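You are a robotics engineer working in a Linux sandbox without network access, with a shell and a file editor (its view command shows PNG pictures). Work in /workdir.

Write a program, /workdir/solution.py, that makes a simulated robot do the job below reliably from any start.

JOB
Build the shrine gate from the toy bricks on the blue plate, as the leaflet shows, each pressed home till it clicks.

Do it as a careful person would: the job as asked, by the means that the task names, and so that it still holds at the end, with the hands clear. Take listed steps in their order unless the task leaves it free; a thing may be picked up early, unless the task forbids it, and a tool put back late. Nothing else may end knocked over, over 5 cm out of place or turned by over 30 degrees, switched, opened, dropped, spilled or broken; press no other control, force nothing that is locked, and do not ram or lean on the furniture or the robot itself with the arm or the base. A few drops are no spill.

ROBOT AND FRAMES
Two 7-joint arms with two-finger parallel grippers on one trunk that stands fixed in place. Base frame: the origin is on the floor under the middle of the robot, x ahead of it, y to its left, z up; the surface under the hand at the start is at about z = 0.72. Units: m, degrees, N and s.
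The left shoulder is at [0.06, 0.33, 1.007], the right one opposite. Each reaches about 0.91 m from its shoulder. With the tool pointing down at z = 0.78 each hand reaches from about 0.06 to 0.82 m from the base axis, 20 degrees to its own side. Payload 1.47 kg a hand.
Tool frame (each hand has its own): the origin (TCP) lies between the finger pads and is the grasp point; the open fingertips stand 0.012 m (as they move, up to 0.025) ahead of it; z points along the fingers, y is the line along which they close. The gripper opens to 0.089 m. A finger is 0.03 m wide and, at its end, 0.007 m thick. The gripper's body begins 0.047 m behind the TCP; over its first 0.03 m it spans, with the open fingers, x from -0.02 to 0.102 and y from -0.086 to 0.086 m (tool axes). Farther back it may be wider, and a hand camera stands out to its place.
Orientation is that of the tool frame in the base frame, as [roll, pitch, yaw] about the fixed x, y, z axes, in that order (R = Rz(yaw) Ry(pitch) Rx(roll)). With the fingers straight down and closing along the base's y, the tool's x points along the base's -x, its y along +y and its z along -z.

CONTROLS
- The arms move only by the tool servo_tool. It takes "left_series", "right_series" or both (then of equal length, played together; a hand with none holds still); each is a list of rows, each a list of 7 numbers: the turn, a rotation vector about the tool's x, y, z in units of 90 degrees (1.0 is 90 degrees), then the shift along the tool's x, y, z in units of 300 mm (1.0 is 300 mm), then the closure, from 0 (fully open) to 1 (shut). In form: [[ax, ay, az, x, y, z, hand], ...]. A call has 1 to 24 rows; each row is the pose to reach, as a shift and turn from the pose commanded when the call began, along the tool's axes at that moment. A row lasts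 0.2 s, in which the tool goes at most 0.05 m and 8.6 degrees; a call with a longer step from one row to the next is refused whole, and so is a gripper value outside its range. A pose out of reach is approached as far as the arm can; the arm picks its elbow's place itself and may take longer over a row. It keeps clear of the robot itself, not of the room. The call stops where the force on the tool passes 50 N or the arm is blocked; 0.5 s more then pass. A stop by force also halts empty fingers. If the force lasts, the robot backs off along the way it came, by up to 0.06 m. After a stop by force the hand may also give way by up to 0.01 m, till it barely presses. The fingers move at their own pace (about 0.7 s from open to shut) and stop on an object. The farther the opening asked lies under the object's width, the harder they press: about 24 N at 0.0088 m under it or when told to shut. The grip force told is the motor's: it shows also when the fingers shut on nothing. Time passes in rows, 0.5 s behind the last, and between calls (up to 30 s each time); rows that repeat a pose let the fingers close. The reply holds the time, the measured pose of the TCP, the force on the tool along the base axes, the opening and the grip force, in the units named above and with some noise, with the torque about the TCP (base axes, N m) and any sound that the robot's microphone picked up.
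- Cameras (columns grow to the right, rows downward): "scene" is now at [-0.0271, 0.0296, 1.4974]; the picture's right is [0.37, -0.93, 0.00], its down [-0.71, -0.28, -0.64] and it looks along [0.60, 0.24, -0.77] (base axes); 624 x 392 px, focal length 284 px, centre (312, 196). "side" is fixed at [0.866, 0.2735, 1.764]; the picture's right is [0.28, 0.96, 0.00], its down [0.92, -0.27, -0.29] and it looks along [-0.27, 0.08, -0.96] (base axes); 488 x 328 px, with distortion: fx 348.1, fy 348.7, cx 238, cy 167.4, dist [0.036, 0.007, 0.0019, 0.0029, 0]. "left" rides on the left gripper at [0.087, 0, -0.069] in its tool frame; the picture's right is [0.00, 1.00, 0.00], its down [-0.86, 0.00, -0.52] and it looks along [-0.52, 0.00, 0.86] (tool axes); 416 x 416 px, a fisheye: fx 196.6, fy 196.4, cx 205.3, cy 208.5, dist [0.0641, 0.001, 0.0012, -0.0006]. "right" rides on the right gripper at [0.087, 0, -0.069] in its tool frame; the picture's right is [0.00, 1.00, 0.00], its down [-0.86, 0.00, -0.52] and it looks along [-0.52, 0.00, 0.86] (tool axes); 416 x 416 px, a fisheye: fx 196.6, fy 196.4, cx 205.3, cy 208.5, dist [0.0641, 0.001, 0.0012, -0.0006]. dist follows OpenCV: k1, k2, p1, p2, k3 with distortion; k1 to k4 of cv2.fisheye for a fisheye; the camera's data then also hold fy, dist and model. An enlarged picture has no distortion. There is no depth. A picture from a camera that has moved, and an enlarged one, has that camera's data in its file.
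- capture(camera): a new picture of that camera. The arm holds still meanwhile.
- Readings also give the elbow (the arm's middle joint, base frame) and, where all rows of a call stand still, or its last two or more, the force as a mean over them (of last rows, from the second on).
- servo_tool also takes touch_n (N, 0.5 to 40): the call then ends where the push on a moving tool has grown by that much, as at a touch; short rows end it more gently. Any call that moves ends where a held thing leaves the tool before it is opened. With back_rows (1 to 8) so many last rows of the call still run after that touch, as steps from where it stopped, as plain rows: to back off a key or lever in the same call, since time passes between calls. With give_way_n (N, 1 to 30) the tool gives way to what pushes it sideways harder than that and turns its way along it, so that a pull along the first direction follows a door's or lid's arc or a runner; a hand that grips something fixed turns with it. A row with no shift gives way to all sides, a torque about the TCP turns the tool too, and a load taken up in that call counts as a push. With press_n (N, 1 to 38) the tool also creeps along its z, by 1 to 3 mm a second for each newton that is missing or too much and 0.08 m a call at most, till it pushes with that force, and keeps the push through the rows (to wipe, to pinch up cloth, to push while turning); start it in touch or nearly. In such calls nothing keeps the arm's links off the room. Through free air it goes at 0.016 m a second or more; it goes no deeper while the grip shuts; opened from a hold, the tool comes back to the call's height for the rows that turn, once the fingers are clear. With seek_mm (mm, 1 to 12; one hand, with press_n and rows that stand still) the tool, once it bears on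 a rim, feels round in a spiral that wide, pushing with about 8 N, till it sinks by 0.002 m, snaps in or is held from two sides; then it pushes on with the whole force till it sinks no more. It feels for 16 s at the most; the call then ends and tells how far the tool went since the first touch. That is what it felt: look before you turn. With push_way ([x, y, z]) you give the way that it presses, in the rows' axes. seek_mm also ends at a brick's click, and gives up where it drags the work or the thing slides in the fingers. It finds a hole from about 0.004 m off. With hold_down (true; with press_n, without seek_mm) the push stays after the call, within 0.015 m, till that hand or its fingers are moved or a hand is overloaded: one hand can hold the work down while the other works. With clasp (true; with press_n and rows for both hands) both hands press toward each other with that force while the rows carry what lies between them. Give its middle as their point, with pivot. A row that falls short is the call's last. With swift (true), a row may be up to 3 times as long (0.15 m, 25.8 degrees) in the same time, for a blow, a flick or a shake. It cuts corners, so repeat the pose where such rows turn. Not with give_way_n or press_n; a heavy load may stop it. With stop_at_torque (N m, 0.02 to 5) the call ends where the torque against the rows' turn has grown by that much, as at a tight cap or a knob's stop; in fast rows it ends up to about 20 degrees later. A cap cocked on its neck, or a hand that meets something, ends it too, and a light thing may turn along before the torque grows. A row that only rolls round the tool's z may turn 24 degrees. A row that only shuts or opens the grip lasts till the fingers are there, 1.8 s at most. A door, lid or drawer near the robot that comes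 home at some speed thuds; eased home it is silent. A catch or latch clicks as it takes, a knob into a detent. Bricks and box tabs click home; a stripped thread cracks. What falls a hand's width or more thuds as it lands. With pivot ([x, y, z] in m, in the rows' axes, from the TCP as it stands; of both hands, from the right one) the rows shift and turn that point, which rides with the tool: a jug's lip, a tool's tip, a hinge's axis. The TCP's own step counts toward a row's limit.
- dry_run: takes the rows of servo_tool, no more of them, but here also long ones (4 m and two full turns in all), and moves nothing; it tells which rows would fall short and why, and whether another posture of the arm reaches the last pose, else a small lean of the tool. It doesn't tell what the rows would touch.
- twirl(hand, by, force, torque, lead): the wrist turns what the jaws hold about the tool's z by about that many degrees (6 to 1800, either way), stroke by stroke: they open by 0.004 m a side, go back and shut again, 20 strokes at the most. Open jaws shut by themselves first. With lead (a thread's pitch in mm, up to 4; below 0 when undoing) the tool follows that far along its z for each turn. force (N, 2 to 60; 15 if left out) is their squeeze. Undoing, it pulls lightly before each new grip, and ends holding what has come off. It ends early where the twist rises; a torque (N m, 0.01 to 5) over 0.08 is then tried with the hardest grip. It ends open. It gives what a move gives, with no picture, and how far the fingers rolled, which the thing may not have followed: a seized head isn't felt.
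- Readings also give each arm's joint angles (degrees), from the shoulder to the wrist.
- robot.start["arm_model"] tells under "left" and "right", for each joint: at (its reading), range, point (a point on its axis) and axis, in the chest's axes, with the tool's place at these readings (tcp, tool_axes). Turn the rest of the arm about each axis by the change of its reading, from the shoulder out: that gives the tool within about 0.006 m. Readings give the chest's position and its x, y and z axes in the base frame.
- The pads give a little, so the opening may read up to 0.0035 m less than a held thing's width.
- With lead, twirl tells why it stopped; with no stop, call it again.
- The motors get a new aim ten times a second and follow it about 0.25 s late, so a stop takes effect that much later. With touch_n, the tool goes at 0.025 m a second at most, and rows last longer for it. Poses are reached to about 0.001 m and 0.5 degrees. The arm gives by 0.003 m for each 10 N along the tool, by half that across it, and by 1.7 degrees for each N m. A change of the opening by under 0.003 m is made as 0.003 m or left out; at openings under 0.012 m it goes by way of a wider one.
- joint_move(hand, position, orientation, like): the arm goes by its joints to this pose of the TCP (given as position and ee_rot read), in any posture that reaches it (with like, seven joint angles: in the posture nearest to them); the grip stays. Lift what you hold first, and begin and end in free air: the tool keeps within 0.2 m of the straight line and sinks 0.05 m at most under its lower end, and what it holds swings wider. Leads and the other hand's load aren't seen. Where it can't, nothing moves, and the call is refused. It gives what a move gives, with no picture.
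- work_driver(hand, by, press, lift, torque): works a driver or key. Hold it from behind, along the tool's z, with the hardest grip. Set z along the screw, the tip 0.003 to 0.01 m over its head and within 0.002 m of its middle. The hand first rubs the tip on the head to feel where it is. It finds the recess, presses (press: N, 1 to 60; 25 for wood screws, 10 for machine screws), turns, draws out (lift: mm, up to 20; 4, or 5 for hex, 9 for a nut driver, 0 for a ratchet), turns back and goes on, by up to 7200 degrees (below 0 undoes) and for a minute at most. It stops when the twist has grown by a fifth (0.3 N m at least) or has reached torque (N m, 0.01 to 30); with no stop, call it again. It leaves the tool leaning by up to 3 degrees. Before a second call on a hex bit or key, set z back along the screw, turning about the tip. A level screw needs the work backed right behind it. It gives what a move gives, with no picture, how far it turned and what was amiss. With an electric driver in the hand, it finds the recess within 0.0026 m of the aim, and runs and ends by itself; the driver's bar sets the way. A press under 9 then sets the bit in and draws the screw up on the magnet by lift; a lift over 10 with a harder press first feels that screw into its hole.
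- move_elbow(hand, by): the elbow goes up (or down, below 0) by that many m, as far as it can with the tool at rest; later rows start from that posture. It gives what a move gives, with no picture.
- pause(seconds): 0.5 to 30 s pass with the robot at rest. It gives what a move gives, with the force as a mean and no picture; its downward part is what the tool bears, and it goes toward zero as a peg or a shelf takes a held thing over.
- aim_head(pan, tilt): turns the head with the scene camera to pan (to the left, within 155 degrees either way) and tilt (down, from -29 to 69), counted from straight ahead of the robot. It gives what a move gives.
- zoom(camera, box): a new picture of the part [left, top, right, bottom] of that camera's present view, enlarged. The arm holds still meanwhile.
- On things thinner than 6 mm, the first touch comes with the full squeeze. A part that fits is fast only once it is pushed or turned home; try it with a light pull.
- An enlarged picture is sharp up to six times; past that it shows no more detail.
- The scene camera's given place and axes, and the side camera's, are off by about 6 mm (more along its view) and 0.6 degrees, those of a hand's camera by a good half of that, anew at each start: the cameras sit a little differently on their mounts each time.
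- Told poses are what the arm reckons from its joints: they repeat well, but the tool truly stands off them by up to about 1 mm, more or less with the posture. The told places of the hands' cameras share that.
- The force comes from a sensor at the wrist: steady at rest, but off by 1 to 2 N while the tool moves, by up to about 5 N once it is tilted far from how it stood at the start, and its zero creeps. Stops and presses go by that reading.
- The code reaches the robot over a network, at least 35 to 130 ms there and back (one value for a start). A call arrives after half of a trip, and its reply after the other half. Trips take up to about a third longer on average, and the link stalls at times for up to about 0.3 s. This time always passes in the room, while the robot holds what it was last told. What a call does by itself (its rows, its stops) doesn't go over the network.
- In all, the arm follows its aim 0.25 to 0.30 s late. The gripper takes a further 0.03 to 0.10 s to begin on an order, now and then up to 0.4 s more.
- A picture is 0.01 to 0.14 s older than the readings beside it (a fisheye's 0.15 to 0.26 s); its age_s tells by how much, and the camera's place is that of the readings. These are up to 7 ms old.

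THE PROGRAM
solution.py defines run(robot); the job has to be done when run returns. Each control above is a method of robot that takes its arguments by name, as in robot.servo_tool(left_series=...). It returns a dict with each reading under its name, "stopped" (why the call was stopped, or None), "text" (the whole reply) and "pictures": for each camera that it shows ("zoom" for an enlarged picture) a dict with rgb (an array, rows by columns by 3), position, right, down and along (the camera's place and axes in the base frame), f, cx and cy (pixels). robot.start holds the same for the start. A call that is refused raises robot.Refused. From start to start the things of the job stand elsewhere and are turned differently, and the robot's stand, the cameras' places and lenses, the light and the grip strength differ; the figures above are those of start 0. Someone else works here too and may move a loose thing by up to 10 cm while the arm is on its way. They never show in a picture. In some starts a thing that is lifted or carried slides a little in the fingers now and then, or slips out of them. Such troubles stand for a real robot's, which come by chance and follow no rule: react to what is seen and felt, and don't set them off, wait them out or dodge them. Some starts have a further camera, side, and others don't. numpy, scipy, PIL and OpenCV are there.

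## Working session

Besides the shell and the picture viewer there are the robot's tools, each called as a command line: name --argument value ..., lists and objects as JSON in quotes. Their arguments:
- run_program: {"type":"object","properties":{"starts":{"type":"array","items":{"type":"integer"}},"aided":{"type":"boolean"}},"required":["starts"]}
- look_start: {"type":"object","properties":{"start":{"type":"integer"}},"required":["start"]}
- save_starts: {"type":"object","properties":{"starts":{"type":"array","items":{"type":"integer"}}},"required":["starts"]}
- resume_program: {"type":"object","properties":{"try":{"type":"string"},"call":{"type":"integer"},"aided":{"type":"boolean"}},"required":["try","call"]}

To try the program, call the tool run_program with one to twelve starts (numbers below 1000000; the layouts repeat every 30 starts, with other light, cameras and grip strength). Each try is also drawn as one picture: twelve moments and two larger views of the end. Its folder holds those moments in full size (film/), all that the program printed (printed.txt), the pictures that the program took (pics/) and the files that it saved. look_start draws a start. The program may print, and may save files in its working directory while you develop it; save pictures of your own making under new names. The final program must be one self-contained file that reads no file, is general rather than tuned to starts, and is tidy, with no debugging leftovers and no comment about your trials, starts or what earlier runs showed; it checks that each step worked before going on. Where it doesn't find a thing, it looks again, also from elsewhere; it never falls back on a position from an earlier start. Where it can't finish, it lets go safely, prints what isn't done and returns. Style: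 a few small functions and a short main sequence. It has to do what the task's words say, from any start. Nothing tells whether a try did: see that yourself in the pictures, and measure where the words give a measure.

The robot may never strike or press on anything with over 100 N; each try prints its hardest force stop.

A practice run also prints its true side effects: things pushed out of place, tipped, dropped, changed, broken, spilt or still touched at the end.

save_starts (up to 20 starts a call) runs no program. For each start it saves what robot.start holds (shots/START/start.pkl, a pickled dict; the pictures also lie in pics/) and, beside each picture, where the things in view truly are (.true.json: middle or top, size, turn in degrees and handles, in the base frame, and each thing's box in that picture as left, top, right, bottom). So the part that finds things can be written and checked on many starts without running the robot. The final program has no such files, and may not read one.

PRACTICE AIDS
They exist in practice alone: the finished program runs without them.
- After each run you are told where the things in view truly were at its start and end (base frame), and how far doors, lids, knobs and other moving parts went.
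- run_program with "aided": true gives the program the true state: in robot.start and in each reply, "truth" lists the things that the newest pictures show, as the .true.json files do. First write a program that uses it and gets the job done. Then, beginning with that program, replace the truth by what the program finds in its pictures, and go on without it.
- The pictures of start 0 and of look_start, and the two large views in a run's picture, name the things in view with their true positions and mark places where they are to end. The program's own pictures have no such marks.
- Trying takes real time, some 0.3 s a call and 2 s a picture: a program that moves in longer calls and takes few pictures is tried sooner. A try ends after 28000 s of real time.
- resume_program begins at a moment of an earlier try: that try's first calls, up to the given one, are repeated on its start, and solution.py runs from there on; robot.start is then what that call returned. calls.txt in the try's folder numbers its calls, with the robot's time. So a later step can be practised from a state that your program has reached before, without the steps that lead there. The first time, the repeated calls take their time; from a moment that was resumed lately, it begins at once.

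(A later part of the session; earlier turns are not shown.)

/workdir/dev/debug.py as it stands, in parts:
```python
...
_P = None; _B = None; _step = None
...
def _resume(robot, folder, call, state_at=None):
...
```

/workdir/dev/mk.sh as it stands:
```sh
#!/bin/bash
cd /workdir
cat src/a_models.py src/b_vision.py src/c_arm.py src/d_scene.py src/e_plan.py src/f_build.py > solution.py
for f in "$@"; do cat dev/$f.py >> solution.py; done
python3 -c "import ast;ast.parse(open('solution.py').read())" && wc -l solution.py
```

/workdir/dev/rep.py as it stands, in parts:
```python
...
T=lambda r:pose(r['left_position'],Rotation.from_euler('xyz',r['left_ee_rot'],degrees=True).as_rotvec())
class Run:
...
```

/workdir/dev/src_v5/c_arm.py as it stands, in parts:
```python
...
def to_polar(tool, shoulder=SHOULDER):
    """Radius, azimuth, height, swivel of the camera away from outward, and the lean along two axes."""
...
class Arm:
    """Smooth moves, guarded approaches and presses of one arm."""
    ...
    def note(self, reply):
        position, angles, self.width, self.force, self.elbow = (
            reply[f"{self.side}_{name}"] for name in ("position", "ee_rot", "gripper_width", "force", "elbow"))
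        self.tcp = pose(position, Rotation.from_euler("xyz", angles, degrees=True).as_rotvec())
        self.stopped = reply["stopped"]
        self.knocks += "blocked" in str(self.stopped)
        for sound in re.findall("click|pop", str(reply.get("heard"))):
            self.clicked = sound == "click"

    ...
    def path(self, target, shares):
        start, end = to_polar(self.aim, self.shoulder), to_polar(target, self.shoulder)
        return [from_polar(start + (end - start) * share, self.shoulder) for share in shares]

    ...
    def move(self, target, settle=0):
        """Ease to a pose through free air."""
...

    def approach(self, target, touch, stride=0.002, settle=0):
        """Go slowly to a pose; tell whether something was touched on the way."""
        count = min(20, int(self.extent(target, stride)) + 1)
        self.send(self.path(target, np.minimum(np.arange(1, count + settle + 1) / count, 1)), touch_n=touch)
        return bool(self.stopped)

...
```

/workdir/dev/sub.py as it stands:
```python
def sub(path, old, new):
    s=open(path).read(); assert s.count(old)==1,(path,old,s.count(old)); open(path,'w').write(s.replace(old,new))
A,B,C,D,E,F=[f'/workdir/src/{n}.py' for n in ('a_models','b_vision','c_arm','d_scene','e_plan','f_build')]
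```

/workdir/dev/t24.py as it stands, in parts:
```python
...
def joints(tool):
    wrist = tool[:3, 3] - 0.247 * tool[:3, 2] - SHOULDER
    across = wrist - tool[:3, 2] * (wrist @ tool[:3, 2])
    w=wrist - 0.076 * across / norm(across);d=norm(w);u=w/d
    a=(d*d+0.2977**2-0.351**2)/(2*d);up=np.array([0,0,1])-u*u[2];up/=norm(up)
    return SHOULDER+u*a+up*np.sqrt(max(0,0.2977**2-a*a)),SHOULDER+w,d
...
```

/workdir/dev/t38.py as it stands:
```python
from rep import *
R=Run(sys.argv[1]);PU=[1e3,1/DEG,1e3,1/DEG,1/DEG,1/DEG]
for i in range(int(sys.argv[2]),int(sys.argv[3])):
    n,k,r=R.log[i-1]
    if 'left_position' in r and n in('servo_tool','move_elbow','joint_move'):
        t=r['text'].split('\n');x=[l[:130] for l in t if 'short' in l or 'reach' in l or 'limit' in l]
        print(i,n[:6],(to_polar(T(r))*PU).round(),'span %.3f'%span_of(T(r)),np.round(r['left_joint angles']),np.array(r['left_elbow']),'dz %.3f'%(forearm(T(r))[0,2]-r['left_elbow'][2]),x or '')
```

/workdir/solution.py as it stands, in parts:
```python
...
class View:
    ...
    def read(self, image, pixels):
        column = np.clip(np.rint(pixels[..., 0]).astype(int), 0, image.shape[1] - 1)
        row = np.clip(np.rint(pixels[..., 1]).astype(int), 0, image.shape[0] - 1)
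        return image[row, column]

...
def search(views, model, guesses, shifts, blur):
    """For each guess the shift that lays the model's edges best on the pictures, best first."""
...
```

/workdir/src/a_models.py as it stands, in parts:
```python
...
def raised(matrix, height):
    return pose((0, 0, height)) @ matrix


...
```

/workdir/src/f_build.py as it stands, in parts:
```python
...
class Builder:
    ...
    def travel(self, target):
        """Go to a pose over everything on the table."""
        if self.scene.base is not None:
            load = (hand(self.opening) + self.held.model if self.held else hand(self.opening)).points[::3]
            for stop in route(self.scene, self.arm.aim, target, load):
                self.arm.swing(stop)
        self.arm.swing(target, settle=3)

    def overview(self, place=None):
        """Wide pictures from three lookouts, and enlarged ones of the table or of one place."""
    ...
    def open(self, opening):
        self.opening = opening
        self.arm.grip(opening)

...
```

```bash
cd /workdir; python3 dev/t38.py 035_start133 152 181 | cut -c1-150; cat > dev/t39.py <<'E'
from rep import *
import glob,os
A=[]
for d in sorted(glob.glob('runs/03[05]_*')+glob.glob('runs/02[57]_*')):
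    R=Run(os.path.basename(d));J=np.array([r['left_joint angles'] for n,k,r in R.log if 'left_position' in r])
    print(os.path.basename(d),J.min(0).round()[[0,2,4,5,6]],J.max(0).round()[[0,2,4,5,6]]) if abs(J[:,4]).max()>40 or J[:,5].min()<20 else 0
    for n,k,r in R.log:
        if 'left_position' in r and r['left_position'][2]>1.02 and abs(to_polar(T(r))[1])<.02: A.append(r['left_joint angles'])
A=np.array(A);print(np.percentile(A,[0,5,50,95,100],axis=0).round())
E
python3 dev/t39.py
```

```text
152 servo_ [ 520.  -31. 1071.   -0.   -0.  -12.] span 0.488 [ 10.  -2.  21. 106.   1.  64.  -1.] [0.09 0.31 1.3 ] dz -0.000 
153 servo_ [ 549.  -25. 1006.    5.    6.   -7.] span 0.503 [ 10.  10.  19. 101. -11.  64.  13.] [0.15 0.3  1.29] dz 0.001 
154 servo_ [577. -19. 939.  10.  12.  -1.] span 0.527 [  8.  22.  18.  94. -21.  66.  25.] [0.21 0.29 1.26] dz 0.002 
155 servo_ [607. -12. 876.  16.  18.   4.] span 0.566 [ 11.  37.  11.  81. -26.  72.  34.] [0.27 0.28 1.21] dz 0.001 
156 servo_ [635.  -6. 813.  21.  25.  10.] span 0.610 [ 12.  54.   5.  62. -27.  79.  38.] [0.32 0.27 1.14] dz 0.000 
157 servo_ [636.  -6. 809.  21.  25.  10.] span 0.610 [ 12.  55.   5.  62. -27.  79.  38.] [0.32 0.27 1.13] dz 0.000 
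159 servo_ [633.  -5. 790.  20.  25.   9.] span 0.606 [ 11.  55.   5.  64. -28.  77.  39.] [0.33 0.27 1.13] dz 0.001 
160 servo_ [628.  -4. 763.  19.  25.   9.] span 0.599 [ 10.  56.   4.  67. -28.  72.  40.] [0.33 0.28 1.13] dz 0.000 
161 servo_ [628.  -4. 764.  20.  25.   9.] span 0.599 [ 10.  56.   4.  67. -28.  72.  40.] [0.33 0.28 1.13] dz 0.000 
162 servo_ [627.  -4. 813.  20.  25.   9.] span 0.601 [ 10.  52.   4.  66. -27.  77.  38.] [0.32 0.28 1.15] dz -0.000 
163 servo_ [633. -11. 811.  11.  16.  -2.] span 0.555 [  8.  42.  10.  84. -27.  57.  32.] [0.29 0.29 1.19] dz 0.002 
164 servo_ [639. -17. 809.   3.   6. -12.] span 0.514 [  3.  37.  18.  97. -29.  38.  24.] [0.28 0.3  1.21] dz 0.004 
165 servo_ [644. -23. 806.  -5.  -3. -22.] span 0.480 [ -2.  37.  25. 106. -29.  20.  13.] [0.27 0.32 1.21] dz 0.011 
166 servo_ [649. -29. 806. -14. -12. -33.] span 0.456 [ -7.  41.  34. 112. -32.   3.   2.] [0.29 0.33 1.2 ] dz 0.022 
167 move_e [649. -29. 806. -13. -12. -33.] span 0.456 [  4.  37.  26. 114.  13.   1. -34.] [0.27 0.29 1.21] dz 0.007 ['left hand out of reach, approac
168 servo_ [649. -29. 806. -13. -12. -33.] span 0.456 [  4.  37.  26. 114.  13.   1. -34.] [0.27 0.29 1.21] dz 0.007 
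169 servo_ [655. -36. 806. -22. -22. -43.] span 0.443 [-12.  51.  49. 117.   2. -12. -48.] [0.31 0.35 1.16] dz 0.045 
170 move_e [655. -36. 806. -22. -22. -43.] span 0.443 [-12.  51.  49. 117.   2. -12. -48.] [0.31 0.35 1.16] dz 0.045 ['left hand out of reach, approac
171 servo_ [655. -36. 806. -22. -22. -43.] span 0.443 [-12.  51.  49. 117.   2. -12. -48.] [0.31 0.35 1.16] dz 0.045 
172 servo_ [660. -42. 806. -30. -31. -54.] span 0.442 [-18.  70.  59. 117. -15. -18. -59.] [0.34 0.38 1.08] dz 0.113 
173 move_e [660. -42. 804. -30. -31. -53.] span 0.442 [ 19.  54.   5. 101. -65. -44.  23.] [0.31 0.24 1.14] dz 0.057 ['left hand out of reach, approac
174 servo_ [660. -42. 805. -30. -31. -54.] span 0.441 [ 19.  54.   5. 102. -64. -44.  23.] [0.31 0.24 1.14] dz 0.056 
175 servo_ [660. -42. 784. -30. -31. -54.] span 0.447 [ 20.  57.   5. 100. -63. -45.  20.] [0.32 0.23 1.12] dz 0.059 
176 move_e [660. -42. 784. -30. -31. -54.] span 0.447 [ 20.  57.   5. 100. -63. -45.  20.] [0.32 0.23 1.12] dz 0.059 ['left hand out of reach, approac
177 servo_ [660. -42. 784. -30. -31. -54.] span 0.447 [ 20.  57.   5. 100. -63. -45.  20.] [0.32 0.23 1.12] dz 0.059 
178 servo_ [660. -42. 748. -30. -31. -54.] span 0.458 [ 20.  63.   6.  97. -61. -47.  17.] [0.33 0.23 1.09] dz 0.067 
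179 servo_ [660. -42. 746. -30. -31. -54.] span 0.458 [ 20.  63.   6.  97. -61. -47.  17.] [0.33 0.23 1.09] dz 0.067 
180 servo_ [622. -40. 770. -32. -33. -53.] span 0.418 [ 17.  56.   4. 107. -62. -51.  15.] [0.32 0.25 1.13] dz 0.063 
025_start104 [ -72.  -15.  -45.   24. -106.] [ 28.  70.  13.  88. 140.]
025_start105 [-128.  -18. -175.   29.  -97.] [ 18. 101.   4.  91. 168.]
025_start106 [-80.  -5. -47.  26. -90.] [ 14.  74.  18.  88. 143.]
025_start107 [-57. -10. -72.  22. -85.] [ 15.  55.  28.  90. 138.]
025_start108 [-75. -11. -45.  28. -88.] [ 21.  71.  15.  88. 146.]
025_start111 [-78. -12. -48.  16. -98.] [ 20.  73.  17.  88. 143.]
025_start112 [ -80.  -23.  -48.   12. -105.] [ 25.  74.  17.  88. 147.]
025_start114 [-66. -22. -41.  32. -86.] [ 32.  63.  18.  88. 140.]
027_start104 [ -73.  -19.  -44.   22. -104.] [ 27.  69.  14.  88. 140.]
027_start109 [-45. -16. -37. -19. -95.] [ 27.  70.  46.  87. 152.]
027_start122 [ -83.  -16.  -51.   30. -107.] [ 29.  77.  20.  89. 143.]
027_start123 [ -83.  -22.  -51.   26. -109.] [ 34.  78.  18.  88. 146.]
027_start124 [-77. -15. -47.  18. -79.] [ 16.  72.  16.  88. 147.]
027_start145 [-79. -24. -49.  28. -88.] [ 29.  74.  17.  88. 144.]
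027_start146 [-87. -12. -56.  31. -72.] [ 28.  83.  28.  91. 132.]
027_start148 [-55. -22. -34.  28. -93.] [ 40.  52.  42.  88. 140.]
027_start149 [-72. -27. -44.  15. -83.] [ 59.  69.  22.  88. 140.]
030_start126 [-66. -21. -40.  22. -81.] [ 27.  63.  16.  87. 140.]
030_start133 [-56. -24. -34.  11. -63.] [ 21.  56.   8.  88. 151.]
035_start133 [ -56.  -63. -168.  -96.  -81.] [ 56.  59.  16.  87. 174.]
035_start141 [-74. -18. -40.  25. -97.] [ 25.  65.  16.  88. 149.]
035_start142 [ -55.  -22.  -34.   16. -107.] [ 28.  52.  19.  93. 141.]
[[ -63.   10.  -26.   74.  -39.   60. -102.]
 [ -57.   10.  -10.   75.  -26.   60.  -95.]
 [ -16.   14.   19.   97.   -6.   61.    3.]
 [   8.   24.   69.   97.    3.   84.   80.]
 [  20.   38.   82.   98.   10.   91.  107.]]
```

```bash
cd /workdir; python3 - <<'E'
import sys,re; sys.path.insert(0,'dev')
from sub import *
sub(C,'''        position, angles, self.width, self.force, self.elbow = (
            reply[f"{self.side}_{name}"] for name in ("position", "ee_rot", "gripper_width", "force", "elbow"))
''','''        names = "position", "ee_rot", "gripper_width", "force", "elbow", "joint angles"
        position, angles, self.width, self.force, self.elbow, self.joints = (reply[f"{self.side}_{name}"] for name in names)
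''')
sub(C,'''    def approach(self''','''    def unflip(self):
        """A strong lean can flip the wrist over, and then it soon meets its limits. Turn it back high over the table."""
        if self.joints[5] > 10 and abs(self.joints[4]) < 100:
            return
        with contextlib.suppress(Setback):
            self.move(raised(self.aim, 1.15 - self.aim[2, 3]))
        with contextlib.suppress(self.robot.Refused):
            self.note(self.robot.joint_move(hand=self.side, position=[0.62, self.shoulder[1], 1.15],
                                            orientation=[180, 0, 0], like=[0, 15, 0, 90, 0, 75, 0]))
        self.aim = self.tcp

    def approach(self''')
sub(F,'''        """Go to a pose over everything on the table."""
''','''        """Go to a pose over everything on the table."""
        self.arm.unflip()
''')
E
cat > dev/x_flip.py <<'E'

def _run(robot):
    n = int(round(robot.start['time'] > 375)) * 19 + 180
    b = _resume(robot, 'runs/035_start133', n)
    s0 = Arm.note
    def note(s, r):
        s0(s, r); print(_P.n, _P.log[-1][0][:6], (to_polar(s.tcp) * _PU).round(), np.round(s.elbow, 2), np.round(r['left_joint angles']), r['time'])
    Arm.note = note
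    b.overview()
E
dev/mk.sh debug x_flip
```

```text
1512 solution.py
```

resume_program --try "runs/035_start133" --call 180 --aided true

```text
start 133: the program ran to its end; ended at 391 s after 12 calls; force stops 0; side effects: none; picture: runs/036_start133/film.png
truly, at the start (base frame, m): blue base plate middle [0.672, 0.382, 0.725], turned 99.0 degrees; grey two-by-two brick middle [0.546, 0.57, 0.732], turned -71.0 degrees; grey two-by-two brick middle [0.53, 0.043, 0.732], turned -108.0 degrees; red two-by-two brick middle [0.513, 0.418, 0.732], turned -88.0 degrees; red two-by-two brick middle [0.668, 0.667, 0.732], turned -85.0 degrees; red two-by-two brick middle [0.647, 0.249, 0.732], turned -122.0 degrees; red two-by-two brick middle [0.523, 0.172, 0.732], turned -119.0 degrees; red two-by-eight building plate middle [0.421, 0.203, 0.725], turned -92.0 degrees; yellow two-by-two brick middle [0.631, 0.556, 0.732], turned -88.0 degrees; red two-by-two brick middle [0.751, 0.424, 0.732], turned -98.0 degrees; red two-by-two brick middle [0.714, 0.544, 0.732], turned 92.0 degrees; red two-by-eight brick middle [0.688, 0.09, 0.732], turned 111.0 degrees; black two-by-four brick middle [0.531, 0.279, 0.732], turned -96.0 degrees; black two-by-three sloped brick middle [0.72, 0.222, 0.732], turned -123.0 degrees; black two-by-three sloped brick middle [0.783, 0.592, 0.732], turned 63.0 degrees; letter block middle [0.32, -0.01, 0.741], turned 165.0 degrees
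truly, at the end (base frame, m): blue base plate middle [0.671, 0.382, 0.725], turned 99.0 degrees; grey two-by-two brick middle [0.666, 0.413, 0.738], turned -171.0 degrees; grey two-by-two brick middle [0.677, 0.35, 0.738], turned 9.0 degrees; red two-by-two brick middle [0.513, 0.418, 0.732], turned -88.0 degrees; red two-by-two brick middle [0.668, 0.667, 0.732], turned -85.0 degrees; red two-by-two brick middle [0.557, -0.132, 0.732], turned 109.0 degrees; red two-by-two brick middle [0.523, 0.172, 0.732], turned -119.0 degrees; red two-by-eight building plate middle [0.615, 0.013, 0.725], turned -90.0 degrees; yellow two-by-two brick middle [0.631, 0.556, 0.732], turned -88.0 degrees; red two-by-two brick middle [0.666, 0.413, 0.757], turned -171.0 degrees; red two-by-two brick middle [0.714, 0.544, 0.732], turned 92.0 degrees; red two-by-eight brick middle [0.688, 0.09, 0.732], turned 111.0 degrees; black two-by-four brick middle [0.531, 0.279, 0.732], turned -96.0 degrees; black two-by-three sloped brick middle [0.72, 0.222, 0.732], turned -123.0 degrees; black two-by-three sloped brick middle [0.587, 0.68, 0.732], turned 63.0 degrees; leaflet middle [0.349, 0.565, 0.853], turned 97.0 degrees
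181 servo_ [ 623.  -40. 1149.  -32.  -33.  -53.] [0.21 0.27 1.26] [  23.   23.   -4.   77. -116.  -53.   99.]
182 joint_ [ 560.   -0. 1150.   -0.    0.   -0.] [0.22 0.33 1.26] [ -1.  23.   2.  56.  -1. 101.   0.] 378.6
183 servo_ [ 581.  -24. 1030.    0.   -0.  -12.] [0.16 0.3  1.29] [13. 11. 12. 97. -3. 60.  2.] 382.3
184 servo_ [ 581.  -24. 1031.    0.   -0.  -12.] [0.16 0.3  1.29] [13. 11. 12. 97. -3. 61.  2.] 383.6
187 servo_ [ 581.   -0. 1030.    0.   -0.  -12.] [0.17 0.33 1.28] [-1. 11.  1. 97.  0. 60.  0.] 387.3
190 servo_ [ 580.   24. 1029.   -0.    0.  -12.] [0.16 0.37 1.28] [-14.  11. -11.  97.   2.  61.  -2.] 391.1
```

resume_program --try "runs/035_start133" --call 199 --aided true

```text
start 133: the program ran to its end; ended at 415 s after 11 calls; force stops 0; side effects: none; picture: runs/037_start133/film.png
truly, at the start (base frame, m): blue base plate middle [0.672, 0.382, 0.725], turned 99.0 degrees; grey two-by-two brick middle [0.546, 0.57, 0.732], turned -71.0 degrees; grey two-by-two brick middle [0.53, 0.043, 0.732], turned -108.0 degrees; red two-by-two brick middle [0.513, 0.418, 0.732], turned -88.0 degrees; red two-by-two brick middle [0.668, 0.667, 0.732], turned -85.0 degrees; red two-by-two brick middle [0.647, 0.249, 0.732], turned -122.0 degrees; red two-by-two brick middle [0.523, 0.172, 0.732], turned -119.0 degrees; red two-by-eight building plate middle [0.421, 0.203, 0.725], turned -92.0 degrees; yellow two-by-two brick middle [0.631, 0.556, 0.732], turned -88.0 degrees; red two-by-two brick middle [0.751, 0.424, 0.732], turned -98.0 degrees; red two-by-two brick middle [0.714, 0.544, 0.732], turned 92.0 degrees; red two-by-eight brick middle [0.688, 0.09, 0.732], turned 111.0 degrees; black two-by-four brick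 middle [0.531, 0.279, 0.732], turned -96.0 degrees; black two-by-three sloped brick middle [0.72, 0.222, 0.732], turned -123.0 degrees; black two-by-three sloped brick middle [0.783, 0.592, 0.732], turned 63.0 degrees; letter block middle [0.32, -0.01, 0.741], turned 165.0 degrees
truly, at the end (base frame, m): blue base plate middle [0.671, 0.382, 0.725], turned 99.0 degrees; grey two-by-two brick middle [0.666, 0.413, 0.738], turned -171.0 degrees; grey two-by-two brick middle [0.677, 0.35, 0.738], turned 9.0 degrees; red two-by-two brick middle [0.513, 0.418, 0.732], turned -88.0 degrees; red two-by-two brick middle [0.668, 0.667, 0.732], turned -85.0 degrees; red two-by-two brick middle [0.557, -0.132, 0.732], turned 109.0 degrees; red two-by-two brick middle [0.523, 0.172, 0.732], turned -119.0 degrees; red two-by-eight building plate middle [0.615, 0.013, 0.725], turned -90.0 degrees; yellow two-by-two brick middle [0.631, 0.556, 0.732], turned -88.0 degrees; red two-by-two brick middle [0.666, 0.413, 0.757], turned -171.0 degrees; red two-by-two brick middle [0.714, 0.544, 0.732], turned 92.0 degrees; red two-by-eight brick middle [0.688, 0.09, 0.732], turned 111.0 degrees; black two-by-four brick middle [0.531, 0.279, 0.732], turned -96.0 degrees; black two-by-three sloped brick middle [0.72, 0.222, 0.732], turned -123.0 degrees; black two-by-three sloped brick middle [0.587, 0.68, 0.732], turned 63.0 degrees; leaflet middle [0.349, 0.565, 0.853], turned 97.0 degrees
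200 servo_ [ 566.   -7. 1034.   -0.    0.  -13.] [0.32 0.3  1.14] [  15.   56.  -48.   25. -138.  -93.  169.]
201 joint_ [ 560.   -0. 1150.   -0.   -0.    0.] [0.22 0.33 1.25] [  1.  23.  -2.  56.   1. 101.  -0.] 403.6
202 servo_ [ 581.  -24. 1029.    0.    0.  -12.] [0.16 0.29 1.29] [16. 11.  9. 97. -2. 60.  2.] 407.4
205 servo_ [ 581.    0. 1030.   -0.   -0.  -12.] [0.16 0.33 1.29] [ 2. 10. -2. 98.  1. 60. -0.] 411.1
208 servo_ [ 579.   24. 1030.   -0.   -0.  -12.] [0.16 0.36 1.29] [-12.  10. -13.  98.   3.  60.  -2.] 414.9
```

```bash
cd /workdir; cat dev/mk.sh; wc -l src/*.py; ls runs | tail -5; cat dev/x_drop.py
```

```text
#!/bin/bash
cd /workdir
cat src/a_models.py src/b_vision.py src/c_arm.py src/d_scene.py src/e_plan.py src/f_build.py > solution.py
for f in "$@"; do cat dev/$f.py >> solution.py; done
python3 -c "import ast;ast.parse(open('solution.py').read())" && wc -l solution.py
  215 src/a_models.py
  211 src/b_vision.py
  183 src/c_arm.py
  269 src/d_scene.py
  191 src/e_plan.py
  320 src/f_build.py
 1389 total
035_start141
035_start142
035_start165
036_start133
037_start133

_rng = None; _dropped = set(); _plan = None
_pick0 = Builder.pick
def _pick1(s, grasp):
    global _rng, _plan
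    _pick0(s, grasp)
    if _rng is None:
        _rng = np.random.default_rng(int(s.scene.base[0, 3] * 1e5) + _SEED); _plan = {int(_rng.choice(c)) for c in _GROUPS}
    k = len(s.scene.built)
    if k in _plan and k not in _dropped and s.held.kind is LEAFLET[k].kind:
        _dropped.add(k)
        if _rng.random() < _OVER:
            off = _rng.uniform(-1, 1, 2) * (0.03, 0.03)
            t = pose((*off, _rng.uniform(0.04, 0.07))) @ s.seating_pose(LEAFLET[k]); s.travel(t); how = f'over the gate {off * 1e3}'
            s.arm.grip(0.06); s.arm.send([s.arm.aim] * 4); s.arm.grip(0)
        else:
            p = to_polar(s.arm.aim); p[0] = np.clip(p[0], 0.5, 0.62); p[1] = np.sign(p[1]) * max(abs(p[1]), 20 * DEG); p[2] = 0.88; p[3] = 0
            s.travel(from_polar(p)); q = p.copy(); q[5] = -_rng.uniform(45, 65) * DEG; q[2] = _rng.uniform(0.84, 0.9); how = 'tilted'
            s.arm.move(from_polar(q)); s.arm.grip(0.06); s.arm.send([s.arm.aim] * 4); s.arm.grip(0); s.arm.move(from_polar(p))
        print('DROP', k, _P.n, how)
        s.check_hold()
Builder.pick = _pick1
_SEED, _OVER, _GROUPS = 0, 0.6, ((2, 3, 4, 5), (6, 10), (7, 8, 9), (11, 12, 13))
_fal0 = Scene.add_fallen
def _fal1(s, views, kinds):
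    r = _fal0(s, views, kinds)
    for t in _P.truth or []:
        if t.get('tilt') and 'leaflet' not in t['name'] and 'mallet' not in t['name']: print('   truly', t['name'][:22], t['centre'], t['tilt'])
    return r
Scene.add_fallen = _fal1
```

```bash
cd /workdir; dev/mk.sh; python3 - <<'E'
import ast,re,collections
src=open('solution.py').read()
t=ast.parse(src)
defs=[]
for n in ast.walk(t):
    if isinstance(n,(ast.FunctionDef,ast.ClassDef)): defs.append(n.name)
for n in t.body:
    if isinstance(n,ast.Assign):
        for x in n.targets:
            for y in ast.walk(x):
                if isinstance(y,ast.Name): defs.append(y.id)
    if isinstance(n,(ast.Import,ast.ImportFrom)):
        for a in n.names: defs.append((a.asname or a.name).split('.')[0])
for d in set(defs):
    if len(re.findall(r'\b'+d+r'\b',src))<2: print('unused',d)
print([l for l in src.splitlines() if re.search(r'truth|open\(|pickle|debug|imwrite',l)])
E
cat src/f_build.py
```

```text
1389 solution.py
unused __add__
unused run
['                self.open(FULL_OPENING)', '        self.open(FULL_OPENING)', '    def open(self, opening):', '        self.open(grasp.opening)', '        self.open(self.opening)', '            self.open(self.opening)']

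# ---------------------------------------------------------------- the job

LOOKOUTS = (((0.58, 24, 1.03), (0.58, 0, 1.03), (0.58, -24, 1.03)), ((0.52, 33, 1.07), (0.6, 7, 1.0), (0.52, -31, 1.07)))
ASIDE = level(0.28, 0.6, TABLE)


class Builder:
    def __init__(self, robot):
        self.robot, self.arm, self.scene = robot, Arm(robot, "left"), Scene()
        self.eye, self.held, self.opening, self.lookouts = Eye(robot, self.arm), None, FULL_OPENING, LOOKOUTS
        self.awkward, self.leaflet_home = [], None

    def get_ready(self):
        """Take the right arm out of the way and lift the left hand over the leaflet."""
        right = Arm(self.robot, "right")
        right.move(raised(right.tcp, 1.08 - right.tcp[2, 3]))
        polar = to_polar(right.aim, right.shoulder)
        right.move(from_polar(np.r_[polar[0], -6 * DEG, polar[2:]], right.shoulder))
        self.arm.move(raised(self.arm.tcp, 1.1 - self.arm.tcp[2, 3]))
        self.arm.move(from_polar((0.52, 15 * DEG, 1.1, 90 * DEG * np.sign(to_polar(self.arm.tcp)[3]), 0, 0)))

    def travel(self, target):
        """Go to a pose over everything on the table."""
        self.arm.unflip()
        if self.scene.base is not None:
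            load = (hand(self.opening) + self.held.model if self.held else hand(self.opening)).points[::3]
            for stop in route(self.scene, self.arm.aim, target, load):
                self.arm.swing(stop)
        self.arm.swing(target, settle=3)

    def overview(self, place=None):
        """Wide pictures from three lookouts, and enlarged ones of the table or of one place."""
        views = []
        for radius, bearing, height in self.lookouts[0][::1 if azimuth(self.arm.tcp[:3, 3]) > 0 else -1]:
            self.travel(from_polar((radius, bearing * DEG, height, 0, 0, -12 * DEG)))
            if self.arm.closure:
                self.open(FULL_OPENING)
            area = (grid((0.46, 0.8), 0.33 + 0.5 * bearing * DEG + spread(0.18, 0.18), [TABLE]) if place is None
                    else place + grid((-0.09, 0.09), (-0.09, 0.09), [0]))
            views += [self.eye.wide(), self.eye.look_at(area, 0)]
        return views

    def calibrate(self):
        """Look at the base plate from far and near to learn how the camera really sits; then find the pieces."""
        views = self.overview()
        self.scene.find_base(views, 0)
        sightings, base = views[1::2], self.scene.base
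        for swivel in (-70 * DEG, 70 * DEG):
            tool = from_polar((min(0.66, norm(base[:2, 3] - SHOULDER[:2])), azimuth(base[:3, 3]), 0.85, swivel, 0, 0))
            self.arm.swing(tool, settle=3)
            sightings.append(self.eye.look_at(apply(base, BASE.model.points)))
        fits = [(view, *match_freely([view], BASE.model, base)) for view in sightings]
        good = [(view, fit) for view, score, fit in fits if score > SURE]
        if len(good) < 3 or self.eye.calibrate(good, base) > 1.2:
            raise Setback("the pictures of the base plate do not agree")
        for view in views:
            view.pose = view.told @ self.eye.mount
        self.survey(views)

    def survey(self, views):
        """Find the base plate and the standing pieces, then look closely at whatever else has a missing piece's colour."""
        scene = self.scene
        scene.find_base(views)
        scene.find_pieces(views)
        for colour in COLOURS[2:6]:
            while kinds := [kind for kind in LOOSE_KINDS if kind.colour == colour and scene.lacking(kind)]:
                place = scene.trace_of(views[::2], colour)
                if place is None or not scene.add_stray(self.overview(place), kinds):
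                    break
        self.awkward = [piece for piece in scene.loose if not piece.standing or shut_out(scene, piece)]

    def carry_leaflet(self, start, end):
        """Pinch the leaflet's card at its top edge, lift it over the bricks and set it down."""
        arm = self.arm
        grip = min((CARD_TOP @ level(0, 0, -0.02, yaw) @ DOWN for yaw in (-np.pi / 2, np.pi / 2)),
                   key=lambda grip: abs(to_polar(start @ grip)[3]) + abs(to_polar(end @ grip)[3]))
        arm.move(raised(arm.aim, 1.1 - arm.aim[2, 3]))
        arm.swing(start @ grip @ pose((0, 0, -0.08)))
        arm.approach(start @ grip, touch=3, stride=0.004)
        arm.grip(0)
        with contextlib.suppress(Setback):
            arm.move(raised(arm.aim, 0.04))
            arm.move(raised(end @ grip, 0.05))
        arm.approach(raised(arm.aim, -0.06), touch=3, stride=0.003)
        self.open(FULL_OPENING)
        arm.move(arm.aim @ pose((0, 0, -0.08)))

    def stand_leaflet(self, end):
        """Move the leaflet till a look shows it at that pose. Keep in mind where it stood at first."""
        for _ in range(4):
            start = find_leaflet(self.overview()[::2])
            if norm(start[:3, 3] - end[:3, 3]) < 0.025 and abs(yaw_of(inv(start) @ end)) < 10 * DEG:
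                return
            if self.leaflet_home is None:
                self.leaflet_home = level(*start[:2, 3], TABLE, yaw_of(start))
            self.carry_leaflet(start, end)
        raise Setback("the leaflet does not stay where it is put")

    def uncover(self):
        """Pieces that a second look does not show either may lie under the leaflet, so stand that aside."""
        if any(map(self.scene.lacking, LOOSE_KINDS)):
            self.recover()
        if any(map(self.scene.lacking, LOOSE_KINDS)):
            self.stand_leaflet(ASIDE)
            self.survey(self.overview())

    def open(self, opening):
        self.opening = opening
        self.arm.grip(opening)

    def check_hold(self):
        if self.arm.width < 0.004:
            name, self.held = self.held.kind.name, None
            raise Setback(f"the {name} is not in the fingers")

    def pick(self, grasp):
        """Look at the piece from close by, take it and lift it."""
        arm, piece, stand = self.arm, grasp.piece, level(*grasp.piece.pose[:2, 3], TABLE)
        self.open(grasp.opening)
        self.travel(grasp.tool @ pose((0, 0, -0.05)))
        view = self.eye.look_at(piece.model.points, 25).behind(self.scene.solids_near(piece.pose[:3, 3], but=piece))
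        score, found = match_closely([view], piece.model.at(inv(stand)), stand, 0.006, spread(4 * DEG, 4 * DEG))
        if score < (SURE if piece.standing else LIKELY):
            self.scene.doubts.append(piece.pose[:3, 3])
            raise Setback(f"the {piece.kind.name} is not where it was seen")
        tool = found @ inv(stand) @ grasp.tool
        arm.move(tool @ pose((0, 0, -0.03)))
        if arm.approach(tool, touch=4, stride=0.004) and norm(arm.tcp[:3, 3] - tool[:3, 3]) > 0.003:
            raise Setback("a finger met something on the way down")
        short = raised(tool, arm.tcp[2, 3] - tool[2, 3])
        arm.grip(0)
        self.scene.loose.remove(piece)
        self.held = Piece(piece.kind, inv(short) @ tool @ grasp.held.pose)
        arm.move(raised(arm.aim, 0.05))
        self.check_hold()

    def put_down(self):
        arm, held = self.arm, self.held
        tool = free_spot(self.scene, held, self.opening, arm.aim)
        self.travel(raised(tool, 0.035))
        self.check_hold()
        arm.approach(raised(tool, -0.003), touch=3.5)
        self.scene.loose.append(Piece(held.kind, arm.tcp @ held.pose).levelled())
        self.held = None
        self.open(self.opening)
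        arm.move(arm.aim @ pose((0, 0, -0.05)))

    def relocate(self, pieces):
        """Stand one of these pieces in a better place; tell whether any of them could be gripped."""
        if grasp := grasp_to_fetch(self.scene, pieces):
            self.pick(grasp)
            self.put_down()
            if not grasp.piece.standing:
                self.survey(self.overview())
        return bool(grasp)

    def fetch(self, step):
        """Get a piece for this step into the hand. First stand up what has fallen, and move what is too far or hemmed in."""
        scene = self.scene
        for _ in range(14):
            if self.relocate([piece for piece in scene.loose if piece in self.awkward]):
                continue
            wanted = [piece for piece in scene.loose if piece.kind is step.kind]
            if grasp := grasp_to_build(scene, wanted, step):
                return self.pick(grasp)
            neighbours = [piece for piece in scene.loose if piece not in wanted and any(
                clearance(other.pose, other.kind.model.solids, piece.model.points) < 0.025 for other in wanted)]
            if not (self.relocate(wanted) or self.relocate(neighbours)):
                break
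        raise Setback(f"no {step.kind.name} is in sight that can be gripped")

    def seating_pose(self, step):
        """The tool's pose that seats the held piece, the way round that keeps the fingers off its neighbour."""
        seat, count = self.scene.base @ step.seat, step.kind.symmetry
        tools = [seat @ level(0, 0, 0, 2 * np.pi * turn / count) @ inv(self.held.pose) for turn in range(count)]
        return min((tool for tool in tools if abs(tool[:3, 0] @ seat[:3, 0]) > 0.7), key=lambda tool:
                   abs(to_polar(tool)[3] - to_polar(self.arm.aim)[3]) - 3000 * step.beside * (inv(seat) @ tool)[0, 3])

    def sight(self, step, subjects, reach, sink=0.0):
        """Measure where the gate stands and where the piece is in the fingers, in a picture of it with each subject."""
        scene, model, tool = self.scene, self.held.model, self.arm.tcp
        self.check_hold()
        views = [self.eye.look_at(np.r_[apply(tool, model.points), apply(scene.base, subject.points)], 20)
                 for subject in subjects]
        seen_tool = scene.follow_base([view.behind(model.at(tool).solids) for view in views], step.seat, reach) @ tool
        score, found = match_in_hand(views, model, seen_tool, sink)
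        if score < LIKELY:
            raise Setback(f"the {step.kind.name} does not sit in the fingers as it should")
        self.held.pose = inv(seen_tool) @ found @ self.held.pose

    def feel_height(self, step):
        """Rest the held piece on top of the studs, a little beside its seat, to feel how it sits along the fingers."""
        arm, seat = self.arm, self.scene.base @ step.seat
        tool = pose(seat[:3, :3] @ (0.002 * step.beside, 0.003, STUD)) @ self.seating_pose(step)
        arm.move(raised(tool, 0.025))
        arm.approach(raised(tool, -0.003), touch=3, stride=0.0015)
        start = arm.aim
        arm.push(start, 5)
        rise = arm.tcp[2, 3] - tool[2, 3]
        arm.move(raised(start, 0.005))
        self.check_hold()
        if abs(rise) > 0.0035:
            raise Setback(f"the {step.kind.name} did not meet the studs of its seat")
        self.held.pose = pose((0, 0, rise)) @ self.held.pose
        arm.move(pose(seat[:3, :3] @ (0.001 * step.beside, 0, 0.009)) @ self.seating_pose(step), settle=2)

    def press_on(self, step, nudge=0.0, jam=np.inf):
        """Lower the held piece onto its seat and press. Where it only rests on the studs, lift it again and tell False."""
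        arm, tool = self.arm, self.seating_pose(step) @ pose((nudge, 0, 0))
        arm.move(raised(tool, 0.007))
        arm.approach(raised(tool, -0.002), touch=2, stride=0.001)
        self.check_hold()
        if arm.press(tool[2, 3], 31, jam):
            return True
        self.held.pose = pose((0, 0, arm.tcp[2, 3] - tool[2, 3] - STUD)) @ self.held.pose
        arm.move(raised(arm.aim, 0.004), settle=2)
        return False

    def set_on(self, step):
        """Press the held piece onto its studs, aiming anew after each miss.

        Once it has been pressed the gate may hang on it, so it is then never carried off again.
        """
        self.travel(raised(self.seating_pose(step), 0.045))
        self.sight(step, [self.scene.gate], reach=0.008, sink=0.008)
        self.feel_height(step)
        for misses, nudge in enumerate((0, 0, 0.0007, -0.0007, 0.0013, -0.0013)):
            try:
                self.sight(step, [self.scene.gate, step.kind.model.at(step.seat)], reach=0.002)
            except Setback:
                if misses and self.held:
                    break
                raise
            if self.press_on(step, nudge, jam=0.0038):
                return
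        self.press_on(step)

    def tamp(self, step):
        """Press on the piece's top with the shut fingertips till it clicks; tell whether it is home.

        While it stands high, its ends are pressed in turn; once it is down but has not clicked, its corners.
        """
        arm, kind, seat, home = self.arm, step.kind, self.scene.base @ step.seat, False
        yaw = yaw_of(seat) + np.pi * (seat[:3, 0] @ arm.aim[:3, 0] < 0)
        arm.grip(0)
        for share, side in ((0, 0), (-1, 1), (1, 1), (-1, -1), (1, -1), (0, 1), (0, -1)):
            along = -0.008 if kind.sloped else share * (kind.length - kind.width) / 3
            top = level(*apply(seat, (along, 0.009 * side * home, kind.size[2] + tip_length(0))), yaw) @ DOWN
            self.travel(raised(top, 0.022))
            arm.approach(raised(top, -0.003), touch=2, stride=0.0015)
            arm.press(top[2, 3], 39)
            home = abs(arm.tcp[2, 3] - top[2, 3]) < 0.002
            arm.move(raised(top, 0.022))
            if home and arm.clicked:
                break
        return home

    def build_in(self, step):
        arm, scene = self.arm, self.scene
        if (piece := scene.on_seat(step)) and self.tamp(step):
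            scene.loose.remove(piece)
        else:
            self.fetch(step)
            arm.clicked = False
            self.set_on(step)
            self.held = None
            self.open(self.opening)
            arm.move(raised(arm.aim, 0.045))
            if not arm.clicked and not self.tamp(step):
                raise Setback(f"the {step.kind.name} has not clicked home")
        scene.built.append(step)
        arm.clicked = False

    def recover(self):
        """Empty the hand and look at the table anew, from other places than the last time."""
        if self.arm.knocks > 2:
            raise Setback("something keeps blocking the arm")
        self.lookouts = self.lookouts[::-1]
        if self.held and self.arm.width > 0.004:
            self.put_down()
        self.held = None
        self.survey(self.overview())

    def withdraw(self):
        """Leave the leaflet where it was, and the hand empty and well above the work."""
        with contextlib.suppress(Setback):
            if self.held:
                self.put_down()
            if self.leaflet_home is not None:
                persist(functools.partial(self.stand_leaflet, self.leaflet_home), self.recover, 3)
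        with contextlib.suppress(Setback):
            self.travel(from_polar((0.58, 0, 1.05, to_polar(self.arm.aim)[3], 0, 0)))


def persist(action, remedy, tries):
    """Do something; after a setback apply the remedy and do it again."""
    for attempt in range(tries):
        try:
            if attempt:
                remedy()
            return action()
        except Setback as setback:
            print(f"Setback: {setback}.")
    raise Setback(f"gave up after {tries} tries")


def run(robot):
    builder = Builder(robot)
    try:
        builder.get_ready()
        persist(builder.calibrate, builder.recover, 3)
        persist(builder.uncover, builder.recover, 3)
        for step in LEAFLET:
            persist(functools.partial(builder.build_in, step), builder.recover, 10)
        print("The shrine gate is built.")
    except Setback as setback:
        left = ", ".join(step.kind.name for step in LEAFLET if step not in builder.scene.built)
        print(f"Not done ({setback}). Still to be built in: {left}.")
    builder.withdraw()
```

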